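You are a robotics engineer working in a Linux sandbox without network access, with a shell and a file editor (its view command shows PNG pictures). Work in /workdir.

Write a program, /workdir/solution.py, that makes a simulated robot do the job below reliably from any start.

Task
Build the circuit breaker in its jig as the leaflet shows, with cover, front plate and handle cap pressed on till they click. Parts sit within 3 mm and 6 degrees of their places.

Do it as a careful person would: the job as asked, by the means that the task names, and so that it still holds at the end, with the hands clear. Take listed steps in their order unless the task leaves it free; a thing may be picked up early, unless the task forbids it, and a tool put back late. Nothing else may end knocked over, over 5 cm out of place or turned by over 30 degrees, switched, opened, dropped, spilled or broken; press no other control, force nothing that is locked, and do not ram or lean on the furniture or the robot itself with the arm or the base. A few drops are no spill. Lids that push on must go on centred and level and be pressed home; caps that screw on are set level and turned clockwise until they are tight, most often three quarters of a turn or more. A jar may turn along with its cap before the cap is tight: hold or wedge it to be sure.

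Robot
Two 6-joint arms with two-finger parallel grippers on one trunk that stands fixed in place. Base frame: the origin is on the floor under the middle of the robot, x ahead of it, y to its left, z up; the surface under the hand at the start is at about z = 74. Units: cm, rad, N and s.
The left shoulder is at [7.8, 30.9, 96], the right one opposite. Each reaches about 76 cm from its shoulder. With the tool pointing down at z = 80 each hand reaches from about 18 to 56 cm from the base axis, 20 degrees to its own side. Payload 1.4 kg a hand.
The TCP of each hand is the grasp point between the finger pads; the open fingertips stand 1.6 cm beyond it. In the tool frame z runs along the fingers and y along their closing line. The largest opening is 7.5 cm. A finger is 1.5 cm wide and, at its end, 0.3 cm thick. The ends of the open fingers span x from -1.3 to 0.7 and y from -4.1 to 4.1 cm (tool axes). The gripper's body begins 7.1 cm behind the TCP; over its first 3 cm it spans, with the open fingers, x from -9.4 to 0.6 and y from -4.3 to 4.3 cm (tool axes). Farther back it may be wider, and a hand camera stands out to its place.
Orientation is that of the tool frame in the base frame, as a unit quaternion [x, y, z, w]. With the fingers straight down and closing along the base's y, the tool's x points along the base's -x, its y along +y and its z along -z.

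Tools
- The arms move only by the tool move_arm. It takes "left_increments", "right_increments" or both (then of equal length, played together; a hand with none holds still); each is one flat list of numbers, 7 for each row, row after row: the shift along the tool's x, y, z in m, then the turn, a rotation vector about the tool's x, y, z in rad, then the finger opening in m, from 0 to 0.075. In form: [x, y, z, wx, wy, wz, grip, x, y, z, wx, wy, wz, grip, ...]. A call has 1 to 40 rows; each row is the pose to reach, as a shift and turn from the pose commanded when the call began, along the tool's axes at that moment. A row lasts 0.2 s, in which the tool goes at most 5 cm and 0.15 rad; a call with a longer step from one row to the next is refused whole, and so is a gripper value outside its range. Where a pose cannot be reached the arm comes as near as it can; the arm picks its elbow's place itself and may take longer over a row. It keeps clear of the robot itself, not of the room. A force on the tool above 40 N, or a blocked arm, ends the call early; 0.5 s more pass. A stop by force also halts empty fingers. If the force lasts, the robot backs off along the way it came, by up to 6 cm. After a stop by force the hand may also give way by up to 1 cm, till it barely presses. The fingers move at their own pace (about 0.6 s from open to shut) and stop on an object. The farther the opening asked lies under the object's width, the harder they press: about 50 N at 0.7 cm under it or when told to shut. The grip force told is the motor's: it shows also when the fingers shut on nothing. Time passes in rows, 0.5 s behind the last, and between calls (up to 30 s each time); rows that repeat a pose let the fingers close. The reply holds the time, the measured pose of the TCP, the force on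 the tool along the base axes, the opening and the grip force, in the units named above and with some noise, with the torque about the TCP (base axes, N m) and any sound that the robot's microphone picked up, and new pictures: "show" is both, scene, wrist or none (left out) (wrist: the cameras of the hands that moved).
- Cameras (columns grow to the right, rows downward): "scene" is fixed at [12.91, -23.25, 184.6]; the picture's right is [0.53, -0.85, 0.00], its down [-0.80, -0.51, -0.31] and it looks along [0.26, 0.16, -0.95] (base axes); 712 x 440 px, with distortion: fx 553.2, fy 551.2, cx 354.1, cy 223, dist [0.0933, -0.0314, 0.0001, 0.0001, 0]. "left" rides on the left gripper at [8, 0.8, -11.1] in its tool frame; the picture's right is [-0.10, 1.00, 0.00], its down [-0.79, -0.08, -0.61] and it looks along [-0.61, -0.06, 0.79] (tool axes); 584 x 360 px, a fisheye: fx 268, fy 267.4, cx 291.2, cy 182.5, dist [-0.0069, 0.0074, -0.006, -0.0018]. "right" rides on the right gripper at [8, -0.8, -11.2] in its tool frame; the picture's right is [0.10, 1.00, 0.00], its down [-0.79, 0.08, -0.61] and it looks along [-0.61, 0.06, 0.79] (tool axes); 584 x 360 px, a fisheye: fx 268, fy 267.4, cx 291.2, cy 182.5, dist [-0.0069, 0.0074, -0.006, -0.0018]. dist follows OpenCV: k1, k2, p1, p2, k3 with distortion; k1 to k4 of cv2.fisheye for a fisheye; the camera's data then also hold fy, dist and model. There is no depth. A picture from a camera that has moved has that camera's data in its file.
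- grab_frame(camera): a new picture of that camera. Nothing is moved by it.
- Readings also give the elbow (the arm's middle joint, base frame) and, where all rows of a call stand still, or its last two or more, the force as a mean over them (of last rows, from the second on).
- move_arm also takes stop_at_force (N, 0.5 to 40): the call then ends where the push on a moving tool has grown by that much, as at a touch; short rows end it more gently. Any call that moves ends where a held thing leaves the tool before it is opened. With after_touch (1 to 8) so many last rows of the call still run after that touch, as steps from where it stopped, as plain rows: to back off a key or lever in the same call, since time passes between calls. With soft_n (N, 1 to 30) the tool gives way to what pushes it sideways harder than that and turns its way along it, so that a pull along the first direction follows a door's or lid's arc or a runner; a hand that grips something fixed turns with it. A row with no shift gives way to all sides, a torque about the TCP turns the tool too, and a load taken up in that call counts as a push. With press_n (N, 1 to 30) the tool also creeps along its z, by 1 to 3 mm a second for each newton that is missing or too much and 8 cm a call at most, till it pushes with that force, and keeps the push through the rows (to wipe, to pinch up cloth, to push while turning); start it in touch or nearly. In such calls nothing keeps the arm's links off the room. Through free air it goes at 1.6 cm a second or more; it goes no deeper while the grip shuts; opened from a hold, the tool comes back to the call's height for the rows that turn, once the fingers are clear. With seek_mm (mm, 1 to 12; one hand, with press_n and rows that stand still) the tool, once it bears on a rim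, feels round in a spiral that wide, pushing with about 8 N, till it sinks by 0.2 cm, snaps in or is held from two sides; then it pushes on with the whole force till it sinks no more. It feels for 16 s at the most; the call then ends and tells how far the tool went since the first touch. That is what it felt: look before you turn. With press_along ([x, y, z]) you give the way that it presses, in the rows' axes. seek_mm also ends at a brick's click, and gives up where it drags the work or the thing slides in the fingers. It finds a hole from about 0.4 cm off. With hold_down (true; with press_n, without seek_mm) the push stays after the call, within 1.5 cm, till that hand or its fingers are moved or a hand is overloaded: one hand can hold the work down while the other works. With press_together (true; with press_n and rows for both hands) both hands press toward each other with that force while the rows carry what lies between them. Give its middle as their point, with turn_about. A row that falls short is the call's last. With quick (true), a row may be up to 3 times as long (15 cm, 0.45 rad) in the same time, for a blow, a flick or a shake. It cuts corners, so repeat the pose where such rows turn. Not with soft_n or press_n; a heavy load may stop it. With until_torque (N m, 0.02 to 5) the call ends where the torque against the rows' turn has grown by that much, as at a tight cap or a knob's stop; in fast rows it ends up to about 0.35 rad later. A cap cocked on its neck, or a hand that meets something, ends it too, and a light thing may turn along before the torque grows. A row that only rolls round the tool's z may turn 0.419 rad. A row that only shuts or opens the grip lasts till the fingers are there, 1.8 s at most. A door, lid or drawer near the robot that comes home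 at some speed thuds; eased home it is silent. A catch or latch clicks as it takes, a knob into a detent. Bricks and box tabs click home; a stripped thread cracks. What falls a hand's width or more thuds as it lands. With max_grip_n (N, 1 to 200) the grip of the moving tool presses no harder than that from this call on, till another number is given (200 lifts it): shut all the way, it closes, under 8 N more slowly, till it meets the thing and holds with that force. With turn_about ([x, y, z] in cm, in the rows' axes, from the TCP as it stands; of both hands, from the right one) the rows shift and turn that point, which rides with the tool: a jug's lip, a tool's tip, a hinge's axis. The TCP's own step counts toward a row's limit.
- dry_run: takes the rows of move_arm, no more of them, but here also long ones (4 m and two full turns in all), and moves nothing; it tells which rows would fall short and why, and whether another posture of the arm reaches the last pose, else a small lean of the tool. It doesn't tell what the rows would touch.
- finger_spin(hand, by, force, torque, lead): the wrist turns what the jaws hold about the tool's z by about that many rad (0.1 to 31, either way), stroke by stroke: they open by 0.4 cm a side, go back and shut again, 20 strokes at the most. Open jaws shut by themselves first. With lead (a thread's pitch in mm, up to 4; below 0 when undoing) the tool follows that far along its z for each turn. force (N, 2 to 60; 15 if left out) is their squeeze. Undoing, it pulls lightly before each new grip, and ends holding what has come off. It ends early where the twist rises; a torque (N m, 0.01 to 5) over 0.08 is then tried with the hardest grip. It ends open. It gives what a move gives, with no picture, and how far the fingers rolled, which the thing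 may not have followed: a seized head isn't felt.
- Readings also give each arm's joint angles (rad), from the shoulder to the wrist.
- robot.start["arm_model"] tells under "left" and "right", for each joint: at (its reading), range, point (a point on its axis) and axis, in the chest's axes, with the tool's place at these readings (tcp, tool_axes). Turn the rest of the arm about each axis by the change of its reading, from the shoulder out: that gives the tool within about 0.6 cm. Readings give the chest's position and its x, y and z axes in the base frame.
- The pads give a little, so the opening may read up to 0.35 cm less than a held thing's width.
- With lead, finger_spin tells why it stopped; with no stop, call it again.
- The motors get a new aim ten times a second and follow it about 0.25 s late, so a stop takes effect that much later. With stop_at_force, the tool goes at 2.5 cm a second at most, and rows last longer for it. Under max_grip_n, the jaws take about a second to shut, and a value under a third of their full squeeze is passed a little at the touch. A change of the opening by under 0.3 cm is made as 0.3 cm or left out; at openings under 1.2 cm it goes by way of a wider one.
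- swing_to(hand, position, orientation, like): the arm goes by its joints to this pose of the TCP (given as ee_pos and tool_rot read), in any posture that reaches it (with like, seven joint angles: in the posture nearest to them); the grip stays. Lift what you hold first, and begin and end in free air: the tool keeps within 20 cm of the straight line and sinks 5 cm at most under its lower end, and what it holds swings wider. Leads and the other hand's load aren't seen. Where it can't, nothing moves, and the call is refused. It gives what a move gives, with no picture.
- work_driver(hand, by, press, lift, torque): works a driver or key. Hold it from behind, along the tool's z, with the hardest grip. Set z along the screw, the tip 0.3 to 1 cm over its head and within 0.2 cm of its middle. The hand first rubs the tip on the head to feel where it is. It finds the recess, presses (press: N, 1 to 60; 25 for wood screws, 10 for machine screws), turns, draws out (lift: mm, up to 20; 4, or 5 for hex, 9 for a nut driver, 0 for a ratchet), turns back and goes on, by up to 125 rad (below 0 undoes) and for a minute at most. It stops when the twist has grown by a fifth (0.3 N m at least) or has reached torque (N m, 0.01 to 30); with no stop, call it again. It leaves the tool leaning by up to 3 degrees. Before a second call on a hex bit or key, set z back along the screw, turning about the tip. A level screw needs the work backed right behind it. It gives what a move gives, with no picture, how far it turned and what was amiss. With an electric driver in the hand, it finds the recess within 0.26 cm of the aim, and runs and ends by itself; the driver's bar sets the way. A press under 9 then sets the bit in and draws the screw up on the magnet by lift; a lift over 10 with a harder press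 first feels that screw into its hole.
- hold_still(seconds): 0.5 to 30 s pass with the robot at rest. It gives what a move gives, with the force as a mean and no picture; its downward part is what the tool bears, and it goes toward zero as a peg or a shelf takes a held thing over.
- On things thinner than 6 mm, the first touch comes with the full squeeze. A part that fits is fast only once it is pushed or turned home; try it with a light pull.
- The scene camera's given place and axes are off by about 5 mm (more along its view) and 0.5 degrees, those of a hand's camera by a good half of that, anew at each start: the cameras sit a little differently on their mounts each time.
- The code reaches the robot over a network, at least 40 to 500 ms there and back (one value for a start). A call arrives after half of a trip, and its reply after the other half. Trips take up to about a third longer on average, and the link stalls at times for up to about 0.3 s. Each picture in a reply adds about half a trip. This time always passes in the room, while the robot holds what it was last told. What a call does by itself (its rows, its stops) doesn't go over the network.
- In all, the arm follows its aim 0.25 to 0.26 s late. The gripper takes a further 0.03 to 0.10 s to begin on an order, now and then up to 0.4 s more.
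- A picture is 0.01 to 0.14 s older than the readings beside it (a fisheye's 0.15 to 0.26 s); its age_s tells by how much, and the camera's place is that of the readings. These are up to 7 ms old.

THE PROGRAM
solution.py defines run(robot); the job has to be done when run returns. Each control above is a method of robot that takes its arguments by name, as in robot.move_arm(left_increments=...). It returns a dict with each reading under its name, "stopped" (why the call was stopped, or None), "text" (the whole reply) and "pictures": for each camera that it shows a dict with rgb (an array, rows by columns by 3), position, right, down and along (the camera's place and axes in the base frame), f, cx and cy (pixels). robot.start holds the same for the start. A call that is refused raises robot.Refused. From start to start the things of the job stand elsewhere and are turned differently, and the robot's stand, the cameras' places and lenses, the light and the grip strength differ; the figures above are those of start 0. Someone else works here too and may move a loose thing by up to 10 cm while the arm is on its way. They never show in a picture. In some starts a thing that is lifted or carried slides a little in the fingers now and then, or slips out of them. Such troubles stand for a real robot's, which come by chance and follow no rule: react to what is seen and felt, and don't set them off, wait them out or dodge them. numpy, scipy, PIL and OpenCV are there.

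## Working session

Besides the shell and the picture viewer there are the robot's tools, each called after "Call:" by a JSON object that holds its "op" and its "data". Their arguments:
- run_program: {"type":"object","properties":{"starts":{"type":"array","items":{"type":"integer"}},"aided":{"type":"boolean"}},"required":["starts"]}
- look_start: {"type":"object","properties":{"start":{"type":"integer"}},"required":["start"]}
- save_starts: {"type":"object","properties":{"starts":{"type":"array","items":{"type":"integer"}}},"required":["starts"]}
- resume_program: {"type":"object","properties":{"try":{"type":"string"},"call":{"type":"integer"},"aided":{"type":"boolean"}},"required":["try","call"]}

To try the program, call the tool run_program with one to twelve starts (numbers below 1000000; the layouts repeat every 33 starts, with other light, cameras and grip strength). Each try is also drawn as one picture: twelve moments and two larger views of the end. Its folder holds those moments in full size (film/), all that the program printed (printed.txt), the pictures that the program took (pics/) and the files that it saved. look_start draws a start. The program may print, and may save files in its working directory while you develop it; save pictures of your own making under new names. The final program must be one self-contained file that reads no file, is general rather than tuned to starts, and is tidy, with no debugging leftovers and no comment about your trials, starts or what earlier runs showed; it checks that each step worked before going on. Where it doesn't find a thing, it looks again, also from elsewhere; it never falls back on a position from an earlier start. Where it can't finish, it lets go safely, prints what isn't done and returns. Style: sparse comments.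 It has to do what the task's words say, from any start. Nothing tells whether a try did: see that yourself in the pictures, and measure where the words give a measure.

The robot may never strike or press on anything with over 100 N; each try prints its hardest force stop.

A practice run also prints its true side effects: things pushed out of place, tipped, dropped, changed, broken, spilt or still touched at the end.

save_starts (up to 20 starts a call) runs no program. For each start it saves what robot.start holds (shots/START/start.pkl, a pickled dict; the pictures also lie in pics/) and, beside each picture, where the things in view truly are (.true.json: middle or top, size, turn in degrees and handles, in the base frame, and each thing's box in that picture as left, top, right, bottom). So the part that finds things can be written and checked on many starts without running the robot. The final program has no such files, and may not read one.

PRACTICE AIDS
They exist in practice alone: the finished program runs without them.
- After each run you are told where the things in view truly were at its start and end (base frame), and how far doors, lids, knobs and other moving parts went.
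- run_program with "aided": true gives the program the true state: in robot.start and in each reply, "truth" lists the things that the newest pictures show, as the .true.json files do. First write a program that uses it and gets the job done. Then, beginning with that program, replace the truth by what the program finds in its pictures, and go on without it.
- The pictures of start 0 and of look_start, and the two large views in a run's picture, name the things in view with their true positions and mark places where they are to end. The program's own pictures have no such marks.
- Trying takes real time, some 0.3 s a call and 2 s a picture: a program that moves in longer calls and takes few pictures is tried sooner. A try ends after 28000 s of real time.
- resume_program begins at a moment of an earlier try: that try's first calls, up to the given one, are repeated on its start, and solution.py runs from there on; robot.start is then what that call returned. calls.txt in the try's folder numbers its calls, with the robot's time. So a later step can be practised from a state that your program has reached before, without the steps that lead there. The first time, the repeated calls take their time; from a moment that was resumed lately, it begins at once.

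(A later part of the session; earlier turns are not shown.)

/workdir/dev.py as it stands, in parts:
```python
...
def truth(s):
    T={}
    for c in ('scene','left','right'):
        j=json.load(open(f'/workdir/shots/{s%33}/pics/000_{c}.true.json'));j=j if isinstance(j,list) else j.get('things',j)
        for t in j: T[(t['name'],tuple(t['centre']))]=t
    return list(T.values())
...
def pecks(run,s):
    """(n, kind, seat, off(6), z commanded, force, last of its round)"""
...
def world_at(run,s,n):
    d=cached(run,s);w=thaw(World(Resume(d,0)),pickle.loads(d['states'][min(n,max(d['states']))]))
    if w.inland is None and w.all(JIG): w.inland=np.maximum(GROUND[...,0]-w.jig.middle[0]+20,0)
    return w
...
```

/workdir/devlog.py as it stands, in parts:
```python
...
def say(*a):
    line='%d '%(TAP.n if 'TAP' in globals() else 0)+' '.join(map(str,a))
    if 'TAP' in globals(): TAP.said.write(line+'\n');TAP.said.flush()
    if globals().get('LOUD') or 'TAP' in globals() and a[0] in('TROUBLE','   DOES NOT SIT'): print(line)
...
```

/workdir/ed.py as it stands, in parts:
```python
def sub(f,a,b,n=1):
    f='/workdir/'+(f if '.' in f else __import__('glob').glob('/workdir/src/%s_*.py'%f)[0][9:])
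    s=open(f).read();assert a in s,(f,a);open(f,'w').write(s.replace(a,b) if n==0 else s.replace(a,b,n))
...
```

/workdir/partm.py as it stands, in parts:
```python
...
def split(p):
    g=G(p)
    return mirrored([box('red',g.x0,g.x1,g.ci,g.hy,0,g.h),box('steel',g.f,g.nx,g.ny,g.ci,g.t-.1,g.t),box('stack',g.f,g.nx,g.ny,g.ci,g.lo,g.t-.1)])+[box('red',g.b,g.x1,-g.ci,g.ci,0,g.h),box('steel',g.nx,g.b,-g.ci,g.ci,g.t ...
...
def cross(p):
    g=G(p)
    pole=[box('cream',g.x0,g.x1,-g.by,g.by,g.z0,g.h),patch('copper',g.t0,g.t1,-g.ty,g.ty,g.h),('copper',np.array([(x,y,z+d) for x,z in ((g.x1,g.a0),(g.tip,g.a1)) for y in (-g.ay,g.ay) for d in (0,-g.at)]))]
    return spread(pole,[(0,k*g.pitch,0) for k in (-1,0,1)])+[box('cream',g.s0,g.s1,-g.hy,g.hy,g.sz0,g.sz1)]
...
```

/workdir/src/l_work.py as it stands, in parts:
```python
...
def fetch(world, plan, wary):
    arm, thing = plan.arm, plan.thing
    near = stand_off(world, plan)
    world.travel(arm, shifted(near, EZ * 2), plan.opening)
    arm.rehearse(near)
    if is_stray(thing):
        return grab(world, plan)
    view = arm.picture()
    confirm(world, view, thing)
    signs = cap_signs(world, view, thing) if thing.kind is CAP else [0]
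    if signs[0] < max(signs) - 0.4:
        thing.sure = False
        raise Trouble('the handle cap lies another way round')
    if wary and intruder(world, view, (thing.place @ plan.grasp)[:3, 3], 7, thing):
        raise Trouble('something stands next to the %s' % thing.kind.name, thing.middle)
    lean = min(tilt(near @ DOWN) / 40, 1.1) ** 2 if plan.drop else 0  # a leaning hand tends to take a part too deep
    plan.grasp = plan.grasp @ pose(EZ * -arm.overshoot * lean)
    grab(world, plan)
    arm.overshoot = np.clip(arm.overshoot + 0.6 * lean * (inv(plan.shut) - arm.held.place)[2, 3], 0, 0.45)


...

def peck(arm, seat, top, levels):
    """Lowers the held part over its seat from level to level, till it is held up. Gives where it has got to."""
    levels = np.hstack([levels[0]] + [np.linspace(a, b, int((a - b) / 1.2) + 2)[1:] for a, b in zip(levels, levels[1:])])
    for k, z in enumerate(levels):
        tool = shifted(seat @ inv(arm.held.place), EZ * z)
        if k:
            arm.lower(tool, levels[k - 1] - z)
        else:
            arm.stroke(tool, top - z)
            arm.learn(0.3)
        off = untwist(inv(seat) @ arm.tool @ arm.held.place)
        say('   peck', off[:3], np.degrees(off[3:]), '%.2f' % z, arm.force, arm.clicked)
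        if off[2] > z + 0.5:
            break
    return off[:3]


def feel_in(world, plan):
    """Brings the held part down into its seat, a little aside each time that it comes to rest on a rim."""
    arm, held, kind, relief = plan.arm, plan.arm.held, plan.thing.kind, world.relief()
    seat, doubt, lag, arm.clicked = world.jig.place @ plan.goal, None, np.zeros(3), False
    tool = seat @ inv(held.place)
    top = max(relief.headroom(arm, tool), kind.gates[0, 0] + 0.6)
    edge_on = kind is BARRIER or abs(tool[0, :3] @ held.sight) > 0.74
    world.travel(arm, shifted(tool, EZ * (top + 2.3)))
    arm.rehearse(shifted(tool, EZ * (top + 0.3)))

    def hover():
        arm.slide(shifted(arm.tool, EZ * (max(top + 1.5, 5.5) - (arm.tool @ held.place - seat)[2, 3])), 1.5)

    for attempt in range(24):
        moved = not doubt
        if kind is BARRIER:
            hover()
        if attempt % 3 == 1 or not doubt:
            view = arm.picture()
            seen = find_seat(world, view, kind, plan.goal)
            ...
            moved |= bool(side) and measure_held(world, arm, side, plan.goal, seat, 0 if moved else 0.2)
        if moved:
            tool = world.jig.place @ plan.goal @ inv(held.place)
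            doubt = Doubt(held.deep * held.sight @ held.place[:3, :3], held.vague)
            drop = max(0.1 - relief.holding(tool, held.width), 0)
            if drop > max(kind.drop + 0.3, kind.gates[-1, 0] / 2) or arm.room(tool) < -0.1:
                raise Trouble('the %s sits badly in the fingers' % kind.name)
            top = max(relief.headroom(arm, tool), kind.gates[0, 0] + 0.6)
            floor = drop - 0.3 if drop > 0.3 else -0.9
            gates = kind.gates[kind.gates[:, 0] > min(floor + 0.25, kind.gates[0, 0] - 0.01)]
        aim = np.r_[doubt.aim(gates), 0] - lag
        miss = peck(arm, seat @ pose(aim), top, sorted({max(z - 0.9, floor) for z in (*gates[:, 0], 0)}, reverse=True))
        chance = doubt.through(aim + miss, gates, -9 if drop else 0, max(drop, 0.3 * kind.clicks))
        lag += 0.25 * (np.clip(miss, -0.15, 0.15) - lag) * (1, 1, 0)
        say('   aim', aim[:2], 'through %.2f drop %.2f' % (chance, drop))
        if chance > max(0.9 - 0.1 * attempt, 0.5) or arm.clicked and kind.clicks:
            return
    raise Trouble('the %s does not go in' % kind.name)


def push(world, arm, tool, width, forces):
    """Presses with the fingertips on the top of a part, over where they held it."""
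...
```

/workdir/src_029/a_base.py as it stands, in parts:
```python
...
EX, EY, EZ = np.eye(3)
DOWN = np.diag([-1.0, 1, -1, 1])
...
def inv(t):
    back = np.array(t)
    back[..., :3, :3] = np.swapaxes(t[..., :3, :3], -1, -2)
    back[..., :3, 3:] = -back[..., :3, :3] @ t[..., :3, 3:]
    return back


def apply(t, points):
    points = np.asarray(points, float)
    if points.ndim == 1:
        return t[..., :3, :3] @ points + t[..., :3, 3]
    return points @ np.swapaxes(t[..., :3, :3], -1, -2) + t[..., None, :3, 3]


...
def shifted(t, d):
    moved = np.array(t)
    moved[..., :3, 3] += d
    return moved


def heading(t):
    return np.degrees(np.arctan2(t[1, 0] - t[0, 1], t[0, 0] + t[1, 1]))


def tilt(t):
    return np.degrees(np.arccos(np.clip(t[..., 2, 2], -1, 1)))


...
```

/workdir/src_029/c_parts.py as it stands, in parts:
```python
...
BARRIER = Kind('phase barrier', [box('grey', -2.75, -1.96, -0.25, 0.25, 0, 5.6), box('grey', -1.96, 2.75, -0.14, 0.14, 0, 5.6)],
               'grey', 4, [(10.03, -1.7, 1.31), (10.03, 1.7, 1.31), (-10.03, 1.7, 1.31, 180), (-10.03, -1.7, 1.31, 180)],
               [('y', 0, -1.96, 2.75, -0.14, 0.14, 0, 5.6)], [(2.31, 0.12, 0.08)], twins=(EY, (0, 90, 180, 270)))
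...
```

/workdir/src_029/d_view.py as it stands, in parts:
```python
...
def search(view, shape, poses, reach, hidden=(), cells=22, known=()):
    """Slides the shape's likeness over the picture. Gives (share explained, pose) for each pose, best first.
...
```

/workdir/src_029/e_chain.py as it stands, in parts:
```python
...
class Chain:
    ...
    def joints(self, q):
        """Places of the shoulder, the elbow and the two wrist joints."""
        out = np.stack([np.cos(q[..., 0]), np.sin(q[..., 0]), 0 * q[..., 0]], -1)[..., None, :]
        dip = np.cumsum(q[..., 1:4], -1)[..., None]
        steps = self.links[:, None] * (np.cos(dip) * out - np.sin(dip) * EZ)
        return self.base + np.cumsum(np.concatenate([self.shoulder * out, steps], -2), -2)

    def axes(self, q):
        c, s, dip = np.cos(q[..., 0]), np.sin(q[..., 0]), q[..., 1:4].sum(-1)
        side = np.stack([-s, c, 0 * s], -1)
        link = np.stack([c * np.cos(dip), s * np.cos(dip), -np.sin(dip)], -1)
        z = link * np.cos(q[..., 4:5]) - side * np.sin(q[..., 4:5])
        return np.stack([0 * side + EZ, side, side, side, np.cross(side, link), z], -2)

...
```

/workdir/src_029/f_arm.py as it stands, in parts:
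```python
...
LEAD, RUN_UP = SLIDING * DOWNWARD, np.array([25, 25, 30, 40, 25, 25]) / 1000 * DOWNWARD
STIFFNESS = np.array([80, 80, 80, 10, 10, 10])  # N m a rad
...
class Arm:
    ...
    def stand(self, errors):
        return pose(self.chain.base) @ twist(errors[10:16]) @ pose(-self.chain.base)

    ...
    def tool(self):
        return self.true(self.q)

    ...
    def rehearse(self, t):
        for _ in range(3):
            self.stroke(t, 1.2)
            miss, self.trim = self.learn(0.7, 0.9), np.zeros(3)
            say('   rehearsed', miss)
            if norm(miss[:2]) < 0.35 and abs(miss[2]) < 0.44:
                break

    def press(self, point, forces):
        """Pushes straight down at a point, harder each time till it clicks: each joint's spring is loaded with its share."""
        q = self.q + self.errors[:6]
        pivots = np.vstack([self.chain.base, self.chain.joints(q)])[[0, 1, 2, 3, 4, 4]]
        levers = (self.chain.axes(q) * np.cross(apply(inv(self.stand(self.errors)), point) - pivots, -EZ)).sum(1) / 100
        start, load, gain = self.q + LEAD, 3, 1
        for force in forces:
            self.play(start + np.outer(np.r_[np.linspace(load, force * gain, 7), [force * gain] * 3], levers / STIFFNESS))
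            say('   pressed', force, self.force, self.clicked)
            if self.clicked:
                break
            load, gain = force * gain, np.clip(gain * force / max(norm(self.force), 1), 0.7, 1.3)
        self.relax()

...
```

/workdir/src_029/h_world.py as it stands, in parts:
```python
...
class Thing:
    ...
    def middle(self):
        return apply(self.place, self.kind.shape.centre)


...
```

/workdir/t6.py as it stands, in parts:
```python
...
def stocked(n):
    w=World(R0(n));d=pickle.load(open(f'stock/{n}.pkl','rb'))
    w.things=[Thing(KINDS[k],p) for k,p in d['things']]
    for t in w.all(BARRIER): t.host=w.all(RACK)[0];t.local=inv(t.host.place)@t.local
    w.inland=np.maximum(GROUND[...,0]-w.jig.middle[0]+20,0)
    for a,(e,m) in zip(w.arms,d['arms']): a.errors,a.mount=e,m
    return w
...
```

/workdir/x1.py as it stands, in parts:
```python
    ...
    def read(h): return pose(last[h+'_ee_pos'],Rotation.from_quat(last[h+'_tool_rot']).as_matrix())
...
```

```bash
cd /workdir && awk '$1>=555 && $1<=720' runs/029_start136/say.txt | cut -c1-130 | grep -v "jig \|rehearsed" | head -110
```

```text
557    side sits 0.45 [-0.   0.  -0.1] [0. 2. 0.]
557 MARK 0
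557 MARK 0
557 phase barrier [10.03  1.7   1.31] phas [47. 28.] Ly40/40=3.8
561    sight 0.88+0.71 [-0.04 -0.09  0.08] 0.6
561    solved [ 0. -0.  0.] [ 0.   -0.03  0.  ]
562    at [ 0.11 -0.07  0.05] [ 0.01  0.19 -0.03] [1.1 0.5 1. ]
563    grip 0.30 of 0.28
569    side 0.91 [-0.22  0.    0.76] [0.  2.5 0. ]
570    peck [ 0.2  -0.16  1.83] [-0.28 -0.5  -0.14] 1.41 [-2.9  3.   1. ] False
571    peck [ 0.27 -0.18  1.8 ] [-0.23 -0.89  0.03] 0.84 [ 2.3 -1.3  2.6] False
571    aim [-0. -0.] through 0.00 drop 1.14
574    side 0.85 [-0.19  0.    0.16] [0. 2. 0.]
574 TROUBLE the phase barrier sits badly in the fingers
574 MARK 1
574 phase barrier [10.03  1.7   1.31] phas [47. 28.] Ly40/40=3.8
581    side 0.89 [-0.05  0.    0.25] [0. 0. 0.]
581 TROUBLE the phase barrier sits badly in the fingers
581 MARK 2
586    down [-0.07  0.02  0.19] [-2.9  1.1  7.8]
600    astray phase barrier 1.21 [47.99  9.89 76.95] [-0.    0.01  1.  ] | 1.21 [47.99  9.89 76.95] [-0.   -0.01 -1.  ] | 1.07 [48
600    spine [ 0.    0.   -0.79 -1.5 ]
600    top [ 0.22 -0.02 -0.02] [ 2.8  -2.08 -3.44  0.  ]
600 phase barrier [10.03  1.7   1.31] phas [48. 10.] Ly35/35=4.5
603    at [-0.04  0.01 -0.02] [ 0.04  0.22 -0.02] [0.9 0.  1. ]
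604    grip 0.37 of 0.28
612    side 0.59 [0.25 0.   0.15] [0.  0.5 0. ]
613    peck [ 0.35 -0.24  2.05] [-0.33 -0.58  0.04] 1.41 [0.2 0.3 2.6] False
613    aim [-0. -0.] through 0.00 drop 0.00
617    side 0.92 [-0.5   0.   -0.06] [ 0. -1.  0.]
618    peck [ 0.04 -0.03  1.89] [ 0.17 -0.53  0.13] 1.41 [ 1.1 -1.3  1.4] False
619    peck [ 0.09 -0.02  1.78] [ 0.13 -0.67  0.25] 0.26 [ 0.1 -1.1  5.7] False
619    aim [-0.04  0.04] through 0.00 drop 0.00
621    side 0.88 [ 0.2   0.   -0.25] [0.  0.5 0. ]
622    peck [ 0.19 -0.05  1.99] [-0.41 -0.52  0.08] 1.41 [0.9 0.  1.4] False
622    aim [-0.05  0.03] through 0.00 drop 0.00
624    side 0.85 [-0.15  0.    0.1 ] [0.  1.5 0. ]
625    peck [ 0.04 -0.1   1.96] [-0.42 -0.66  0.08] 1.41 [ 1.2 -0.9  1.5] False
625    aim [-0.08  0.04] through 0.00 drop 0.00
628    side 0.91 [-0.1  0.   0.1] [0. 1. 0.]
629    peck [ 0.15 -0.02  1.97] [-0.37 -0.71 -0.  ] 1.41 [ 0.7 -0.3  0.9] False
629    aim [-0.15  0.09] through 0.00 drop 0.00
631    side 0.90 [-0.15  0.    0.1 ] [0. 1. 0.]
632    peck [ 0.07 -0.12  1.98] [-0.47 -0.46 -0.05] 1.41 [0.4 0.5 0.8] False
632    aim [0.31 0.  ] through 0.00 drop 0.00
634    side 0.89 [ 0.05  0.   -0.  ] [0. 1. 0.]
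635    peck [ 0.12 -0.11  1.96] [-0.61 -0.46  0.03] 1.41 [ 1.4 -0.8  0.8] False
635    aim [0.4  0.06] through 0.00 drop 0.00
638    side 0.89 [ 0.05  0.   -0.05] [0.  0.5 0. ]
639    peck [ 0.06 -0.01  1.92] [-0.17 -0.53 -0.09] 1.41 [-2.   3.7  1.6] False
639    aim [-0.01 -0.08] through 0.00 drop 0.00
641    side 0.85 [-0.1   0.    0.15] [0.  0.5 0. ]
642    peck [ 0.11 -0.12  2.03] [-0.46 -0.68  0.06] 1.41 [ 0.4 -0.2  1. ] False
642    aim [-0.2  0.1] through 0.00 drop 0.00
644    side 0.92 [-0.3  0.   0.2] [0.  0.5 0. ]
645    peck [ 0.02 -0.05  2.02] [-0.34 -0.75  0.12] 1.41 [-0.6  0.   0.2] False
645    aim [-0.09  0.08] through 0.00 drop 0.00
648    side 0.89 [ 0.15  0.   -0.05] [0.  0.5 0. ]
649    peck [ 0.25 -0.07  2.19] [-0.61 -1.08  0.04] 1.41 [0.3 0.  1.8] False
649    aim [0.01 0.07] through 0.00 drop 0.00
651    side 0.87 [ 0.25  0.   -0.05] [ 0.  -0.5  0. ]
652    peck [ 0.02 -0.16  2.06] [-0.5  -0.61 -0.07] 1.41 [ 1.3 -0.6  1.4] False
652    aim [-0.09  0.07] through 0.00 drop 0.00
654    side 0.89 [-0.1  0.   0. ] [0.  0.5 0. ]
655    peck [ 0.06 -0.09  2.09] [-0.42 -0.64  0.07] 1.41 [-1.7  1.7  1.1] False
655    aim [-0.03  0.09] through 0.00 drop 0.00
658    side 0.89 [-0.05  0.   -0.1 ] [0. 0. 0.]
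659    peck [0.21 0.03 2.3 ] [-0.63 -0.9   0.14] 1.41 [ 1.2 -1.   2.7] False
659    aim [0.09 0.09] through 0.00 drop 0.00
661    side 0.88 [ 0.05  0.   -0.1 ] [0.  0.5 0. ]
662    peck [ 0.07 -0.12  2.06] [-0.54 -0.89  0.17] 1.41 [ 0.9 -0.8  0.8] False
662    aim [-0.01  0.06] through 0.00 drop 0.00
664    side 0.88 [ 0.05  0.   -0.05] [0.  1.5 0. ]
665    peck [-0.09  0.01  2.29] [-0.75 -0.9   0.1 ] 1.41 [ 0.8 -0.4  1.7] False
665    aim [-0.04  0.16] through 0.00 drop 0.00
668    side 0.89 [-0.   0.  -0.1] [0.  0.5 0. ]
669    peck [ 0.03 -0.14  2.09] [-0.62 -0.8   0.05] 1.41 [0.9 0.5 2. ] False
669    aim [0.04 0.09] through 0.00 drop 0.00
671    side 0.87 [ 0.05  0.   -0.15] [0. 1. 0.]
672    peck [ 0.05 -0.13  2.16] [-0.72 -0.8   0.02] 1.41 [ 0.5 -0.7  0.8] False
672    aim [0.   0.16] through 0.00 drop 0.00
674    side 0.88 [-0.05  0.   -0.15] [0.  0.5 0. ]
675    peck [ 0.04 -0.11  2.09] [-0.68 -0.69 -0.09] 1.41 [ 0.4 -0.6  1.1] False
675    aim [0.24 0.05] through 0.00 drop 0.00
678    side 0.84 [ 0.05  0.   -0.15] [0. 1. 0.]
679    peck [ 0.1  -0.09  2.24] [-0.56 -0.88  0.22] 1.41 [ 0.5 -0.5  1.4] False
679    aim [-0.08  0.17] through 0.00 drop 0.00
681    side 0.90 [-0.1  0.  -0.1] [0. 1. 0.]
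682    peck [ 0.04 -0.13  2.12] [-0.83 -0.89  0.01] 1.41 [-0.7  0.5  0.6] False
682    aim [0.22 0.09] through 0.00 drop 0.00
684    side 0.88 [-0.05  0.   -0.15] [0.  1.5 0. ]
685    peck [ 0.08 -0.09  2.19] [-0.84 -1.    0.01] 1.41 [ 1.  -0.4  0.7] False
685    aim [-0.17  0.14] through 0.00 drop 0.00
688    side 0.89 [-0.05  0.   -0.15] [0.  0.5 0. ]
689    peck [ 0.15 -0.03  2.37] [-0.72 -1.01  0.13] 1.41 [ 0.  -0.4  1.2] False
689    aim [0.02 0.3 ] through 0.00 drop 0.00
691    side 0.88 [-0.   0.  -0.1] [0. 1. 0.]
692    peck [-0.06  0.03  2.08] [-0.46 -0.78 -0.02] 1.41 [ 0.8 -0.9  1.2] False
692    aim [-0.04 -0.12] through 0.00 drop 0.00
692 TROUBLE the phase barrier does not go in
692 MARK 3
692 phase barrier [10.03  1.7   1.31] phas [48. 10.] Ly35/35=4.5
699    side 0.87 [-0.05  0.   -0.1 ] [0. 1. 0.]
700    peck [ 0.11 -0.06  1.86] [-0.3  -0.72  0.09] 1.41 [1.  0.3 3. ] False
701    peck [ 0.16 -0.09  1.85] [-0.29 -0.97  0.11] 0.26 [ 3.  -2.5  7.9] False
701    aim [-0. -0.] through 0.00 drop 0.00
704    side 0.88 [-0.05  0.    0.  ] [0. 1. 0.]
705    peck [ 0.08 -0.07  1.82] [-0.41 -0.56  0.04] 1.41 [ 4.5 -3.1  1.3] False
706    peck [0.03 0.03 0.44] [-0.34 -0.31  0.18] 0.26 [-2.7  2.   1.3] False
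707    peck [ 0.06 -0.08 -0.07] [-0.52 -0.56  0.01] -0.90 [ 0.4 -0.3  3.6] False
```

```bash
cd /workdir && python3 - <<'E'
import re,glob,numpy as np,collections
np.set_printoptions(precision=2,suppress=True,linewidth=170)
R=collections.defaultdict(list)
for f in sorted(glob.glob('runs/02[589]_start*/say.txt')):
    cur=None
    for l in open(f):
        m=re.match(r'\d+ phase barrier \[([^\]]*)\] .*([LR])y(\d+)/(\d+)(d[\d.]+)?=[\d.]+$',l.strip())
        if m:
            p=np.array(m[1].split(),float)
            if 'then' in l: p=p
            cur=dict(seat=('far' if p[0]>0 else 'near')+('+' if p[1]>0 else '-'),arm=m[2],lean=int(m[4]),n=0,f=f[5:-8].replace('_start','/'));continue
        if not cur: continue
        w=l.split()
        if w[1]=='aim': cur['n']+=1
        if w[1] in('end','TROUBLE'):
            R[cur['seat'],cur['arm'],cur['lean']].append('%d%s'%(cur['n'],'' if w[1]=='end' else '!'+w[5][0]));cur=None
for k,v in sorted(R.items()): print(k,*v)
E
```

```text
('far+', 'L', 30) 4 1 1
('far+', 'L', 35) 24!d 5 6 1 1 24!d 2
('far+', 'L', 40) 0!s 0!s 1 1 2 24!d 1!s 1 24!d 1 1 1!s 0!s
('far+', 'L', 45) 1
('far+', 'R', 20) 1 1
('far+', 'R', 30) 1 1 1
('far+', 'R', 35) 1
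('far+', 'R', 40) 1 1 1 1 1 1 1 1 1 1
('far+', 'R', 45) 3 24!d 5
('far-', 'L', 30) 1
('far-', 'L', 35) 4
('far-', 'L', 40) 5 1 4
('far-', 'L', 45) 1 1 1 2 1
('far-', 'R', 20) 1 1 8 1
('far-', 'R', 30) 0!t 1 1
('far-', 'R', 35) 2 1 1
('far-', 'R', 40) 2 2 1 1 0!s 0!s 1 2 1 1 2 3
('far-', 'R', 45) 3 0!s 1 2 1
('near+', 'L', 0) 1 1 2 1 8 2 1 2 2 1 1 1 1 1
('near+', 'L', 10) 1 1 1 4 1 1 1 1
('near+', 'L', 20) 1 2 3 1 1 1 1 2 1 2
('near+', 'L', 30) 3
('near+', 'L', 35) 1
('near-', 'L', 0) 1 2
('near-', 'L', 10) 1 1 1 1 1 1 7 1 2 1 1 1
('near-', 'L', 20) 1 2 1 0!s 1 1 0!d 0!d 2 1 1
('near-', 'L', 30) 1 13 18 1
('near-', 'L', 40) 1
('near-', 'L', 60) 1
('near-', 'R', 0) 1
('near-', 'R', 10) 3
('near-', 'R', 20) 5 1 11
```

```bash
cd /workdir && cat > t61.py <<'E'
from dev import *
import dev,collections;dev.LOUD=False
R=collections.defaultdict(list)
for s in (124,126,127,130,133,136):
    for n,kind,seat,off,z,force,last in pecks(29,s):
        w=world_at(29,s,n);arm=[a for a in w.arms if a.held]
        if not arm: continue
        arm=arm[0];point=apply(arm.tool@arm.held.place,(0,0,0))
        q=arm.q+arm.errors[:6]
        pivots=np.vstack([arm.chain.base,arm.chain.joints(q)])[[0,1,2,3,4,4]]
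        levers=(arm.chain.axes(q)*np.cross(point-pivots,-EZ)).sum(1)/100
        c=(levers**2/STIFFNESS).sum()*100
        R[kind.name,round(c*20)/20].append((off[2]-z,force[2]))
for k,v in sorted(R.items()):
    v=np.array(v);h=v[v[:,0]>0.5]
    print(k,len(v),'held-up',len(h),h.mean(0) if len(h) else '')
E
python3 t61.py
```

```text
Traceback (most recent call last):
  File "/workdir/t61.py", line 5, in <module>
    for n,kind,seat,off,z,force,last in pecks(29,s):
                                        ~~~~~^^^^^^
  File "/workdir/dev.py", line 112, in pecks
    out.append((int(l.split()[0]),kind,seat,np.r_[v[1],np.radians(v[2])],float(re.search(r'\] (-?[\d.]+) \[',l)[1]),v[3],' peck ' not in L[i+1]))
                                                                                                                    ~^^^
IndexError: list index out of range
```

```bash
cd /workdir && python3 - <<'E'
s=open('dev.py').read()
s=s.replace("np.r_[v[1],np.radians(v[2])],float(re.search(r'\\] (-?[\\d.]+) \\[',l)[1]),v[3]","np.r_[v[0],np.radians(v[1])],float(re.search(r'\\] (-?[\\d.]+) \\[',l)[1]),v[2]")
open('dev.py','w').write(s)
E
python3 t61.py
```

```text
('alarm switch', 0.25) 3 held-up 1 [0.92 7.8 ]
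('alarm switch', 0.3) 8 held-up 3 [0.85 5.97]
('alarm switch', 0.35) 2 held-up 0 
('alarm switch', 0.4) 2 held-up 0 
('contact crossbar', 0.25) 5 held-up 1 [0.69 4.4 ]
('contact crossbar', 0.3) 9 held-up 2 [0.76 5.15]
('contact crossbar', 0.35) 1 held-up 0 
('contact crossbar', 0.4) 5 held-up 1 [0.82 4.4 ]
('contact crossbar', 0.45) 5 held-up 1 [0.98 4.9 ]
('contact crossbar', 0.5) 13 held-up 3 [0.83 4.  ]
('cover', 0.25) 14 held-up 6 [0.89 5.67]
('cover', 0.3) 7 held-up 2 [0.89 5.45]
('cover', 0.35) 3 held-up 1 [0.92 5.4 ]
('fixed contact', 0.25) 3 held-up 1 [0.95 6.6 ]
('fixed contact', 0.3) 54 held-up 17 [0.85 5.57]
('fixed contact', 0.35) 24 held-up 7 [0.75 4.9 ]
('fixed contact', 0.4) 8 held-up 2 [0.82 4.6 ]
('fixed contact', 0.45) 26 held-up 5 [0.61 3.7 ]
('fixed contact', 0.5) 23 held-up 3 [0.75 3.03]
('fixed contact', 0.55) 2 held-up 1 [0.68 2.7 ]
('front plate', 0.25) 4 held-up 2 [0.52 4.75]
('front plate', 0.3) 8 held-up 2 [0.84 5.5 ]
('front plate', 0.35) 3 held-up 1 [0.86 4.5 ]
('handle cap', 0.25) 6 held-up 3 [1.02 8.13]
('handle cap', 0.3) 5 held-up 3 [1.08 8.03]
('handle cap', 0.35) 3 held-up 2 [1.03 5.55]
('phase barrier', 0.25) 3 held-up 1 [0.99 5.7 ]
('phase barrier', 0.3) 10 held-up 4 [0.74 5.07]
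('phase barrier', 0.35) 9 held-up 3 [0.89 6.03]
('phase barrier', 0.4) 6 held-up 2 [0.79 6.15]
('phase barrier', 0.45) 4 held-up 2 [0.81 4.5 ]
('phase barrier', 0.5) 22 held-up 18 [0.67 3.79]
('phase barrier', 0.55) 12 held-up 4 [0.85 5.4 ]
('phase barrier', 0.6) 15 held-up 7 [0.78 5.91]
('phase barrier', 0.65) 8 held-up 5 [0.83 3.24]
('phase barrier', 0.7) 25 held-up 22 [0.75 1.73]
('phase barrier', 0.75) 38 held-up 28 [0.79 2.42]
('phase barrier', 0.8) 3 held-up 1 [0.95 4.5 ]
('shunt release', 0.25) 6 held-up 2 [1.04 7.6 ]
('shunt release', 0.3) 6 held-up 2 [0.9  6.95]
('shunt release', 0.35) 8 held-up 5 [0.85 5.54]
('splitter pack', 0.3) 12 held-up 2 [0.9  4.95]
('splitter pack', 0.35) 14 held-up 4 [0.95 5.42]
('splitter pack', 0.4) 12 held-up 4 [1.01 5.57]
('splitter pack', 0.45) 5 held-up 1 [1.08 6.3 ]
('splitter pack', 0.5) 2 held-up 0 
('splitter pack', 0.55) 2 held-up 0 
('toggle mechanism', 0.25) 5 held-up 1 [0.92 5.9 ]
('toggle mechanism', 0.35) 20 held-up 3 [0.9 5.4]
('toggle mechanism', 0.4) 8 held-up 2 [0.91 4.5 ]
('trip unit', 0.2) 28 held-up 6 [0.87 6.2 ]
('trip unit', 0.25) 20 held-up 3 [0.94 5.7 ]
('trip unit', 0.3) 11 held-up 3 [0.9 4.9]
```

```bash
cd /workdir && python3 - <<'E'
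import re,glob,numpy as np,collections
np.set_printoptions(precision=2,suppress=True,linewidth=170)
R=collections.defaultdict(list)
for f in sorted(glob.glob('runs/02[589]_start*/say.txt')):
    cur=None;L=open(f).read().split('\n')
    for i,l in enumerate(L[:-1]):
        m=re.match(r'\d+ phase barrier \[([^\]]*)\] phas \[([^\]]*)\] ([LR])y(\d+)/(\d+)(d[\d.]+)?=[\d.]+$',l.strip())
        if m:
            cur=dict(arm=m[3],lean=int(m[4]),far=float(m[1].split()[0])>0,g=False);continue
        if not cur: continue
        w=l.split()
        if w[1]=='grip': cur['g']=True
        if w[1]=='side' and w[2]!='sits':
            v=[np.array(x.split(),float) for x in re.findall(r'\[([^\]]*)\]',l)]
            d=[float(x.split()[-1]) for x in L[i:i+8] if ' aim ' in x]
            if cur['g']: R[cur['far'],cur['arm'],cur['lean']].append((v[0][0],v[0][2],v[1][1],d[0] if d else 1.3))
            cur=None
for k,v in sorted(R.items()):
    v=np.array(v);print(k,len(v),'mean',v.mean(0),'sd',v.std(0),'max',v.max(0))
E
```

```text
(False, 'L', 0) 16 mean [-0.09  0.31 -0.41  0.  ] sd [0.06 0.13 0.69 0.  ] max [0.04 0.65 1.   0.  ]
(False, 'L', 10) 12 mean [-0.1   0.25 -0.42  0.  ] sd [0.06 0.09 1.06 0.  ] max [0.   0.44 1.5  0.  ]
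(False, 'L', 20) 13 mean [-0.05  0.16 -0.88  0.  ] sd [0.05 0.14 1.36 0.  ] max [0.05 0.35 0.5  0.  ]
(False, 'L', 30) 4 mean [-0.14  0.14 -1.38  0.  ] sd [0.07 0.21 0.65 0.  ] max [-0.05  0.5  -0.5   0.  ]
(False, 'L', 35) 1 mean [ 0.    0.15 -1.5   0.  ] sd [0. 0. 0. 0.] max [-0.    0.15 -1.5   0.  ]
(False, 'L', 40) 1 mean [-0.05  0.1  -1.    0.  ] sd [0. 0. 0. 0.] max [-0.05  0.1  -1.    0.  ]
(False, 'R', 0) 1 mean [-0.01 -0.15  2.    0.  ] sd [0. 0. 0. 0.] max [-0.01 -0.15  2.    0.  ]
(True, 'L', 30) 4 mean [-0.13  0.2  -0.88  0.  ] sd [0.25 0.09 0.41 0.  ] max [ 0.05  0.3  -0.5   0.  ]
(True, 'L', 35) 6 mean [-0.06  0.23 -0.67  0.  ] sd [0.15 0.06 1.11 0.  ] max [0.25 0.3  0.5  0.  ]
(True, 'L', 40) 12 mean [-0.22  0.24  3.5   0.45] sd [ 0.3   0.51 10.35  0.5 ] max [ 0.05  0.76 37.5   1.3 ]
(True, 'L', 45) 6 mean [-0.07  0.29 -0.5   0.05] sd [0.22 0.14 1.29 0.07] max [0.08 0.5  2.   0.19]
(True, 'R', 20) 4 mean [-0.01  0.18 -0.12  0.  ] sd [0.07 0.15 0.41 0.  ] max [0.1 0.4 0.5 0. ]
(True, 'R', 30) 5 mean [-0.06  0.26 -0.7   0.  ] sd [0.04 0.07 0.24 0.  ] max [-0.    0.35 -0.5   0.  ]
(True, 'R', 35) 4 mean [ 0.11  0.33 -1.12  0.1 ] sd [0.14 0.22 0.65 0.12] max [ 0.33  0.71 -0.5   0.29]
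(True, 'R', 40) 12 mean [0.02 0.21 0.33 0.11] sd [0.11 0.17 3.36 0.36] max [ 0.15  0.45 11.    1.3 ]
(True, 'R', 45) 5 mean [0.04 0.17 0.   0.11] sd [0.12 0.49 0.71 0.15] max [0.25 0.8  1.   0.38]
```

```bash
cd /workdir && ./py <<'E'
for t in truth(0):
    if 'barrier' in t['name'] or 'rack' in t['name']: print({k:v for k,v in t.items() if k!='box'})
E
python3 - <<'E'
import re,glob,numpy as np
Z=[];S=[]
for f in sorted(glob.glob('/workdir/runs/02[89]_start*/say.txt')):
    k=None
    for l in open(f):
        m=re.match(r'\d+ ([a-z ]+) \[([^\]]*)\] \w+ \[',l)
        if m: k=m[1]
        if k=='phase barrier':
            v=[np.array(x.split(),float) for x in re.findall(r'\[([^\]\']*)\]',l)] if l.split()[1] in('end','side','sight') else None
            if l.split()[1]=='end': Z.append(v[0])
            if l.split()[1:3]==['side','sits']: S.append(v[0])
print(np.median(Z,0),np.std(Z,0),np.median(S,0),np.std(S,0))
E
```

```text
{'name': 'phase barrier', 'centre': [41.1, 29.0, 77.3], 'size': [0.5, 5.5, 5.6], 'yaw': 0.0, 'tilt': 0, 'foot_top_z': [74.5, 80.1]}
{'name': 'phase barrier', 'centre': [43.7, 29.0, 77.3], 'size': [0.5, 5.5, 5.6], 'yaw': 0.0, 'tilt': 0, 'foot_top_z': [74.5, 80.1]}
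{'name': 'phase barrier', 'centre': [46.3, 29.0, 77.3], 'size': [0.5, 5.5, 5.6], 'yaw': 0.0, 'tilt': 0, 'foot_top_z': [74.5, 80.1]}
[ 0.03 -0.01  0.06] [0.12596897 0.06910502 0.17355718] [ 0.04  0.   -0.05] [0.06403562 0.         0.23064257]
```

```bash
cd /workdir && cat > e1.py <<'E'
from ed import *
sub('f','''    def press(self, point, forces):
        """Pushes straight down at a point, harder each time till it clicks: each joint's spring is loaded with its share."""
        q = self.q + self.errors[:6]
        pivots = np.vstack([self.chain.base, self.chain.joints(q)])[[0, 1, 2, 3, 4, 4]]
        levers = (self.chain.axes(q) * np.cross(apply(inv(self.stand(self.errors)), point) - pivots, -EZ)).sum(1) / 100
        start, load, gain = self.q + LEAD, 3, 1
''','''    def levers(self, point):
        """The torque of each joint for each newton that the hand pushes down with at a point."""
        q = self.q + self.errors[:6]
        pivots = np.vstack([self.chain.base, self.chain.joints(q)])[[0, 1, 2, 3, 4, 4]]
        return (self.chain.axes(q) * np.cross(apply(inv(self.stand(self.errors)), point) - pivots, -EZ)).sum(1) / 100

    def give(self, point, force):
        """How far the arm yields at a point to such a push."""
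        return 100 * force * (self.levers(point) ** 2 / STIFFNESS).sum()

    def press(self, point, forces):
        """Pushes straight down at a point, harder each time till it clicks: each joint's spring is loaded with its share."""
        start, levers, load, gain = self.q + LEAD, self.levers(point), 3, 1
''')
sub('l','''def peck(arm, seat, top, levels):
    """Lowers the held part over its seat from level to level, till it is held up. Gives where it has got to."""
    levels = np.hstack([levels[0]] + [np.linspace(a, b, int((a - b) / 1.2) + 2)[1:] for a, b in zip(levels, levels[1:])])
''','''def peck(arm, seat, top, levels, depth):
    """Lowers the held part over its seat to that depth under each level, till it is held up. Gives where it has got to."""
    levels = np.hstack([levels[0]] + [np.linspace(a, b, int((a - b) / (depth + 0.3)) + 2)[1:] for a, b in zip(levels, levels[1:])])
''')
sub('l',"if off[2] > z + 0.5:","if off[2] > z + 0.56 * depth:")
sub('l','''    arm.rehearse(shifted(tool, EZ * (top + 0.3)))

''','''    arm.rehearse(shifted(tool, EZ * (top + 0.3)))
    depth = np.clip(arm.give(seat[:3, 3], 2.5), 0.9, 1.7)

''')
sub('l',"floor = drop - 0.3 if drop > 0.3 else -0.9","floor = drop - 0.3 if drop > 0.3 else -depth")
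sub('l',"sorted({max(z - 0.9, floor) for z in (*gates[:, 0], 0)}, reverse=True))","sorted({max(z - depth, floor) for z in (*gates[:, 0], 0)}, reverse=True), depth)")
sub('l','''    lean = min(tilt(near @ DOWN) / 40, 1.1) ** 2 if plan.drop else 0  # a leaning hand tends to take a part too deep
''','''    tight = plan.drop or thing.kind is BARRIER and plan.drop == 0
    lean = min(tilt(near @ DOWN) / 40, 1.1) ** 2 if tight else 0  # a leaning hand tends to take a part too deep
''')
E
python3 e1.py; sed -n '/^def peck/,/^def push/p' src/l_work.py
```

```text
def peck(arm, seat, top, levels, depth):
    """Lowers the held part over its seat to that depth under each level, till it is held up. Gives where it has got to."""
    levels = np.hstack([levels[0]] + [np.linspace(a, b, int((a - b) / (depth + 0.3)) + 2)[1:] for a, b in zip(levels, levels[1:])])
    for k, z in enumerate(levels):
        tool = shifted(seat @ inv(arm.held.place), EZ * z)
        if k:
            arm.lower(tool, levels[k - 1] - z)
        else:
            arm.stroke(tool, top - z)
            arm.learn(0.3)
        off = untwist(inv(seat) @ arm.tool @ arm.held.place)
        say('   peck', off[:3], np.degrees(off[3:]), '%.2f' % z, arm.force, arm.clicked)
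        if off[2] > z + 0.56 * depth:
            break
    return off[:3]


def feel_in(world, plan):
    """Brings the held part down into its seat, a little aside each time that it comes to rest on a rim."""
    arm, held, kind, relief = plan.arm, plan.arm.held, plan.thing.kind, world.relief()
    seat, doubt, lag, arm.clicked = world.jig.place @ plan.goal, None, np.zeros(3), False
    tool = seat @ inv(held.place)
    top = max(relief.headroom(arm, tool), kind.gates[0, 0] + 0.6)
    edge_on = kind is BARRIER or abs(tool[0, :3] @ held.sight) > 0.74
    world.travel(arm, shifted(tool, EZ * (top + 2.3)))
    arm.rehearse(shifted(tool, EZ * (top + 0.3)))
    depth = np.clip(arm.give(seat[:3, 3], 2.5), 0.9, 1.7)

    def hover():
        arm.slide(shifted(arm.tool, EZ * (max(top + 1.5, 5.5) - (arm.tool @ held.place - seat)[2, 3])), 1.5)

    for attempt in range(24):
        moved = not doubt
        if kind is BARRIER:
            hover()
        if attempt % 3 == 1 or not doubt:
            view = arm.picture()
            seen = find_seat(world, view, kind, plan.goal)
            seat = seat @ twist(untwist(inv(seat) @ seen) / 2) if doubt else seen
            moved |= held.slid(world, view)
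        if edge_on and moved and kind is not BARRIER:
            hover()
        if edge_on and moved or kind is BARRIER:
            side = side_view(world, arm, plan.goal)
            moved |= bool(side) and measure_held(world, arm, side, plan.goal, seat, 0 if moved else 0.2)
        if moved:
            tool = world.jig.place @ plan.goal @ inv(held.place)
            doubt = Doubt(held.deep * held.sight @ held.place[:3, :3], held.vague)
            drop = max(0.1 - relief.holding(tool, held.width), 0)
            if drop > max(kind.drop + 0.3, kind.gates[-1, 0] / 2) or arm.room(tool) < -0.1:
                raise Trouble('the %s sits badly in the fingers' % kind.name)
            top = max(relief.headroom(arm, tool), kind.gates[0, 0] + 0.6)
            floor = drop - 0.3 if drop > 0.3 else -depth
            gates = kind.gates[kind.gates[:, 0] > min(floor + 0.25, kind.gates[0, 0] - 0.01)]
        aim = np.r_[doubt.aim(gates), 0] - lag
        miss = peck(arm, seat @ pose(aim), top, sorted({max(z - depth, floor) for z in (*gates[:, 0], 0)}, reverse=True), depth)
        chance = doubt.through(aim + miss, gates, -9 if drop else 0, max(drop, 0.3 * kind.clicks))
        lag += 0.25 * (np.clip(miss, -0.15, 0.15) - lag) * (1, 1, 0)
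        say('   aim', aim[:2], 'through %.2f drop %.2f' % (chance, drop))
        if chance > max(0.9 - 0.1 * attempt, 0.5) or arm.clicked and kind.clicks:
            return
    raise Trouble('the %s does not go in' % kind.name)


def push(world, arm, tool, width, forces):
```

```bash
cd /workdir && cat src/e_chain.py && cat t6.py && ./py <<'E'
for t in truth(13):
    print(t['name'],t['centre'],t['yaw'])
E
ls runs | grep -E "start(13|46|79|112)$"; ls stock
```

```text
# ---------------------------------------------------------------- arm kinematics

class Chain:
    """Closed-form kinematics of one arm; the methods take stacks of poses or of joint angles."""

    def __init__(self, start, side):
        model = start['arm_model'][side]
        joints = [0, 1, 3, 4, 5, 6]
        point = np.array(model['point'])[joints] + start['chest position']
        axis = np.array(model['axis'])[joints]
        tool = pose(np.array(model['tcp']) + start['chest position'],
                    Rotation.from_matrix(np.array(model['tool_axes']).T).as_matrix())
        wrist = point[5] + axis[5] * ((point[4] - point[5]) @ axis[5])
        self.base = np.r_[point[0, :2], point[1, 2]]
        self.shoulder = norm(point[1] - self.base)
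        self.links = np.linalg.norm(np.diff(np.vstack([point[1:4], wrist]), axis=0), axis=1)
        self.wrist = apply(inv(tool), wrist)
        q = self.inverse(tool)
        sense = np.sign((self.axes(q) * axis).sum(1))[:, None]
        self.limits = q[:, None] + np.sort(sense * (np.array(model['range']) - np.array(model['at'])[:, None])[joints])

    def inverse(self, t):
        x, z = t[..., :3, 0], t[..., :3, 2]
        w = t[..., :3, 3] + t[..., :3, :3] @ self.wrist - self.base
        swing = np.arctan2(w[..., 1], w[..., 0])
        out = np.stack([np.cos(swing), np.sin(swing), 0 * swing], -1)
        side = np.cross(EZ, out)
        dip = np.arctan2(-z[..., 2], (z * out).sum(-1))
        hinge = -np.sin(dip)[..., None] * out - np.cos(dip)[..., None] * EZ
        a, b, c = self.links
        r = np.hypot(w[..., 0], w[..., 1]) - self.shoulder - c * np.cos(dip)
        h = w[..., 2] + c * np.sin(dip)
        fold = (r * r + h * h - a * a - b * b) / (2 * a * b)
        elbow = np.arccos(np.clip(fold, -1, 1))
        lift = -np.arctan2(h, r) - np.arctan2(b * np.sin(elbow), a + b * np.cos(elbow))
        return np.stack([swing, lift, elbow, dip - lift - elbow, -np.arcsin(np.clip((z * side).sum(-1), -1, 1)),
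                         np.arctan2((np.cross(hinge, x) * z).sum(-1), (hinge * x).sum(-1))], -1)

    def room(self, q):
        """The least angle left to a joint's end or to the stretched arm; below 0 out of reach."""
        return np.minimum(np.minimum(q - self.limits[:, 0], self.limits[:, 1] - q).min(-1), q[..., 2] - 0.3)

    def within(self, q):
        return np.maximum(np.clip(q, self.limits[:, 0] + 0.01, self.limits[:, 1] - 0.01), (-9, -9, 0.12, -9, -9, -9))

    def joints(self, q):
        """Places of the shoulder, the elbow and the two wrist joints."""
        out = np.stack([np.cos(q[..., 0]), np.sin(q[..., 0]), 0 * q[..., 0]], -1)[..., None, :]
        dip = np.cumsum(q[..., 1:4], -1)[..., None]
        steps = self.links[:, None] * (np.cos(dip) * out - np.sin(dip) * EZ)
        return self.base + np.cumsum(np.concatenate([self.shoulder * out, steps], -2), -2)

    def axes(self, q):
        c, s, dip = np.cos(q[..., 0]), np.sin(q[..., 0]), q[..., 1:4].sum(-1)
        side = np.stack([-s, c, 0 * s], -1)
        link = np.stack([c * np.cos(dip), s * np.cos(dip), -np.sin(dip)], -1)
        z = link * np.cos(q[..., 4:5]) - side * np.sin(q[..., 4:5])
        return np.stack([0 * side + EZ, side, side, side, np.cross(side, link), z], -2)

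    def forward(self, q):
        axes = self.axes(q)
        hinge, z = axes[..., 4, :], axes[..., 5, :]
        x = hinge * np.cos(q[..., 5:]) + np.cross(z, hinge) * np.sin(q[..., 5:])
        t = np.zeros(q.shape[:-1] + (4, 4))
        t[..., :3, :3] = np.stack([x, np.cross(z, x), z], -1)
        t[..., :3, 3], t[..., 3, 3] = self.joints(q)[..., 3, :] - t[..., :3, :3] @ self.wrist, 1
        return t

    def loads(self, q):
        """How much the arm's own weight bears on each joint."""
        places, axes, hand = self.joints(q), self.axes(q), apply(self.forward(q), (-4, 0, -12))

        def lever(joint, point):
            return np.cross(axes[..., joint, :], point - places[..., joint - 1, :])[..., 2] / 40

        elbow, wrist = places[..., 1, :], places[..., 2, :]
        return np.stack([0 * q[..., 0], (lever(1, hand) + 0.8 * lever(1, wrist) + lever(1, elbow)) / 2,
                         lever(2, hand) + 0.5 * lever(2, wrist), lever(3, hand), lever(4, hand), 0 * q[..., 0]], -1)
from dev import *
KINDS={k.name:k for k in ORDER+[JIG,RACK,LEAFLET]}
class R0:
    def __init__(s,n): s.start=start(n)
def stocked(n):
    w=World(R0(n));d=pickle.load(open(f'stock/{n}.pkl','rb'))
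    w.things=[Thing(KINDS[k],p) for k,p in d['things']]
    for t in w.all(BARRIER): t.host=w.all(RACK)[0];t.local=inv(t.host.place)@t.local
    w.inland=np.maximum(GROUND[...,0]-w.jig.middle[0]+20,0)
    for a,(e,m) in zip(w.arms,d['arms']): a.errors,a.mount=e,m
    return w
def show(w,p):
    if not np.isfinite(p.cost): return 'NONE@%s/%d'%(p.thing.middle[:2].round(),heading(p.thing.place))
    g=p.grasp;a=p.thing.place@g;b=(w.all(JIG)[0].place@p.goal if p.drop is not None else p.goal)@g
    return '%s%s%.0f/%.0f%s=%.1f'%(p.arm.side[0].upper(),'xyz'[np.abs(g[:3,1]).argmax()],tilt(a@DOWN),tilt(b@DOWN),'>'+'~'*int(p.span>p.width)+p.thing.kind.name[:2] if p.drop is None else 'd%.1f'%p.drop if p.drop>0 else '',p.cost)
def settled(k,t):
    r=k.rests[rest_of(k,t)];return shifted(turn(EZ,heading(t@inv(r)))@r,(t[0,3],t[1,3],74))
def dry(w,kinds=ORDER):
    jig=w.all(JIG)[0];out=[]
    for kind in kinds:
        o=[]
        for seat in kind.seats:
            for _ in range(5):
                loose=[t for t in w.all(kind) if t.host is not jig]
                if not loose: break
                try: p=plan_move(w,loose,seat)
                except Trouble as e: o.append(str(e));p=Plan(np.inf,loose[0])
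                o.append(show(w,p));w.things.remove(p.thing)
                if p.drop is None and np.isfinite(p.cost): w.things.append(Thing(p.thing.kind,settled(p.thing.kind,p.goal)))
                else: w.things.append(Thing(kind,seat,jig));break
        out.append(kind.name[:4]+' '+' '.join(o))
    return out
def one(n):
    w=stocked(n);t0=time.time();o=dry(w);print(n,w.all(JIG)[0].middle[:2].round(),round(time.time()-t0),'s',' | '.join(o));sys.stdout.flush()
if __name__=='__main__':
    from multiprocessing import Pool
    Pool(2).map(one,[int(a) for a in sys.argv[1:]] or [int(f[6:-4]) for f in sorted(glob.glob('stock/*.pkl'))],1)
fixed contact [41.9, 28.5, 75.7] -78.0
splitter pack [56.9, 18.7, 76.0] -30.0
trip unit [68.2, 7.6, 76.2] -166.0
fixed contact [38.4, 5.5, 75.7] -25.0
splitter pack [42.1, -2.8, 76.0] -107.0
trip unit [68.4, -19.0, 76.2] 102.0
fixed contact [60.4, 10.0, 75.7] -131.0
splitter pack [78.7, 18.0, 76.0] -42.0
trip unit [38.5, -22.4, 76.2] 4.0
contact crossbar [44.0, 19.4, 75.3] 5.0
toggle mechanism [42.0, 37.2, 77.8] 28.0
alarm switch [40.0, -11.2, 75.1] 126.0
shunt release [47.1, -48.0, 75.1] 76.0
phase barrier [51.1, 29.0, 77.3] 0.0
phase barrier [53.7, 29.0, 77.3] 0.0
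phase barrier [56.3, 29.0, 77.3] 0.0
010_start13
017_start13
018_start13
027_start13
13.pkl
15.pkl
2.pkl
20.pkl
23.pkl
26.pkl
31.pkl
32.pkl
5.pkl
7.pkl
9.pkl
```

Call:
{"op": "look_start", "data": {"start": 13}}

```text
time_s: 0.0
left_ee_pos: [30.88, 12.24, 96.64]
left_tool_rot: [0.003, 1.0, -0.004, 0.0]
left_wrist_force: [1.2, 0.0, 0.1]
left_moment: [0.0, -0.01, 0.0]
left_opening: 7.51
left_finger_force: 0.1
left_joint angles: [0.543, 0.267, 0.0, 1.576, 1.295, 1.564, 0.538]
left_elbow: [13.69, 25.4, 121.5]
right_ee_pos: [34.59, -18.97, 96.63]
right_tool_rot: [0.0, 1.0, 0.005, 0.002]
right_wrist_force: [-0.9, 0.1, 0.7]
right_moment: [0.01, 0.01, -0.03]
right_opening: 7.51
right_finger_force: 0.0
right_joint angles: [0.319, 0.284, 0.0, 1.552, 1.299, 1.562, 0.318]
right_elbow: [15.0, -27.01, 121.29]
chest position: [0.02, 0.0, 96.01]
chest axes: [[1.0, 0.0, 0.0], [0.0, 1.0, 0.0], [0.0, 0.0, 1.0]]
pictures: runs/030_start13/pics/000_scene.png, runs/030_start13/pics/000_right.png, runs/030_start13/pics/000_left.png
```

View /workdir/runs/030_start13/pics/000_scene.png

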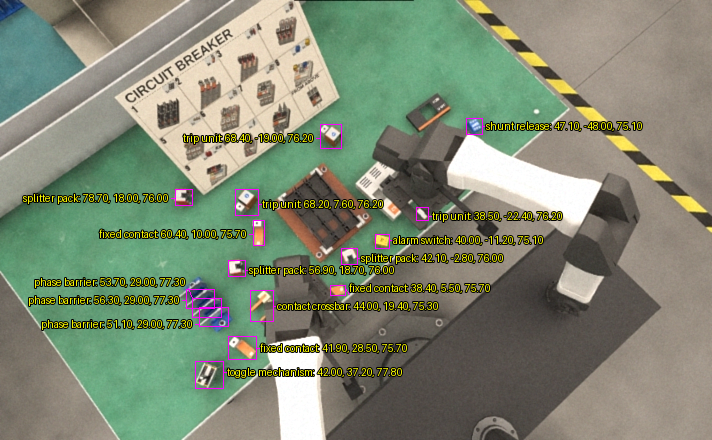

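```bash
cd /workdir && ./py <<'E'
import t6
w=t6.stocked(13);a=w.arms[0];c=a.chain
print(c.base,c.shoulder,c.links,c.wrist,np.degrees(c.limits).round().tolist())
for t in w.things: 
    if t.middle[0]>62: print(t.kind.name,t.middle,'%.0f'%heading(t.place))
print(a.errors)
for s in range(33):
    far=[]
    for t in truth(s):
        if 'leaflet' in t['name']: continue
        p=np.array(t['centre']);far.append((min(np.hypot(p[0]-7.8,p[1]-30.9),np.hypot(p[0]-7.8,p[1]+30.9)),t['name'][:5]))
    print(s,*['%.0f%s'%f for f in sorted(far)[::-1][:2]],end=' | ')
E
tail -5 runs/027_start13/printed.txt
```

```text
[ 6.02 30.   96.01] 1.9962464777677134 [26.4  25.22  7.4 ] [ -4.41  -0.   -16.64] [[-173.0, 148.0], [-178.0, 28.0], [-12.0, 161.0], [-74.0, 102.0], [-88.0, 88.0], [-118.0, 118.0]]
leaflet [83.3  -8.26 86.79] -2
trip unit [68.12  6.56 76.16] -76
splitter pack [78.76 16.59 75.97] 48
trip unit [ 68.05 -20.18  76.16] -168
[-0.02 -0.01 -0.01 -0.01  0.02 -0.02 -0.01 -0.01 -0.01 -0.   -0.12  0.16 -0.27  0.   -0.01 -0.    0.02 -0.02 -0.01 -0.    0.    0.  ]
0 58toggl 55trip  | 1 56fixed 53fixed | 2 64trip  61alarm | 3 59alarm 56split | 4 58trip  56split | 5 55fixed 54trip  | 6 58split 58conta | 7 60split 60toggl | 8 57trip  55trip  | 9 59fixed 57shunt | 10 59toggl 57trip  | 11 67split 61fixed | 12 52split 48shunt | 13 72split 65trip  | 14 53fixed 51split | 15 62split 52split | 16 57toggl 56fixed | 17 60fixed 55trip  | 18 60trip  57trip  | 19 48shunt 47fixed | 20 59fixed 54shunt | 21 63shunt 60split | 22 64fixed 63fixed | 23 54split 47trip  | 24 59split 56fixed | 25 54fixed 45trip  | 26 50split 47shunt | 27 62fixed 58split | 28 62trip  59toggl | 29 60trip  59split | 30 58fixed 57fixed | 31 55fixed 51split | 32 61split 61trip  | tail: cannot open 'runs/027_start13/printed.txt' for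 reading: No such file or directory
```

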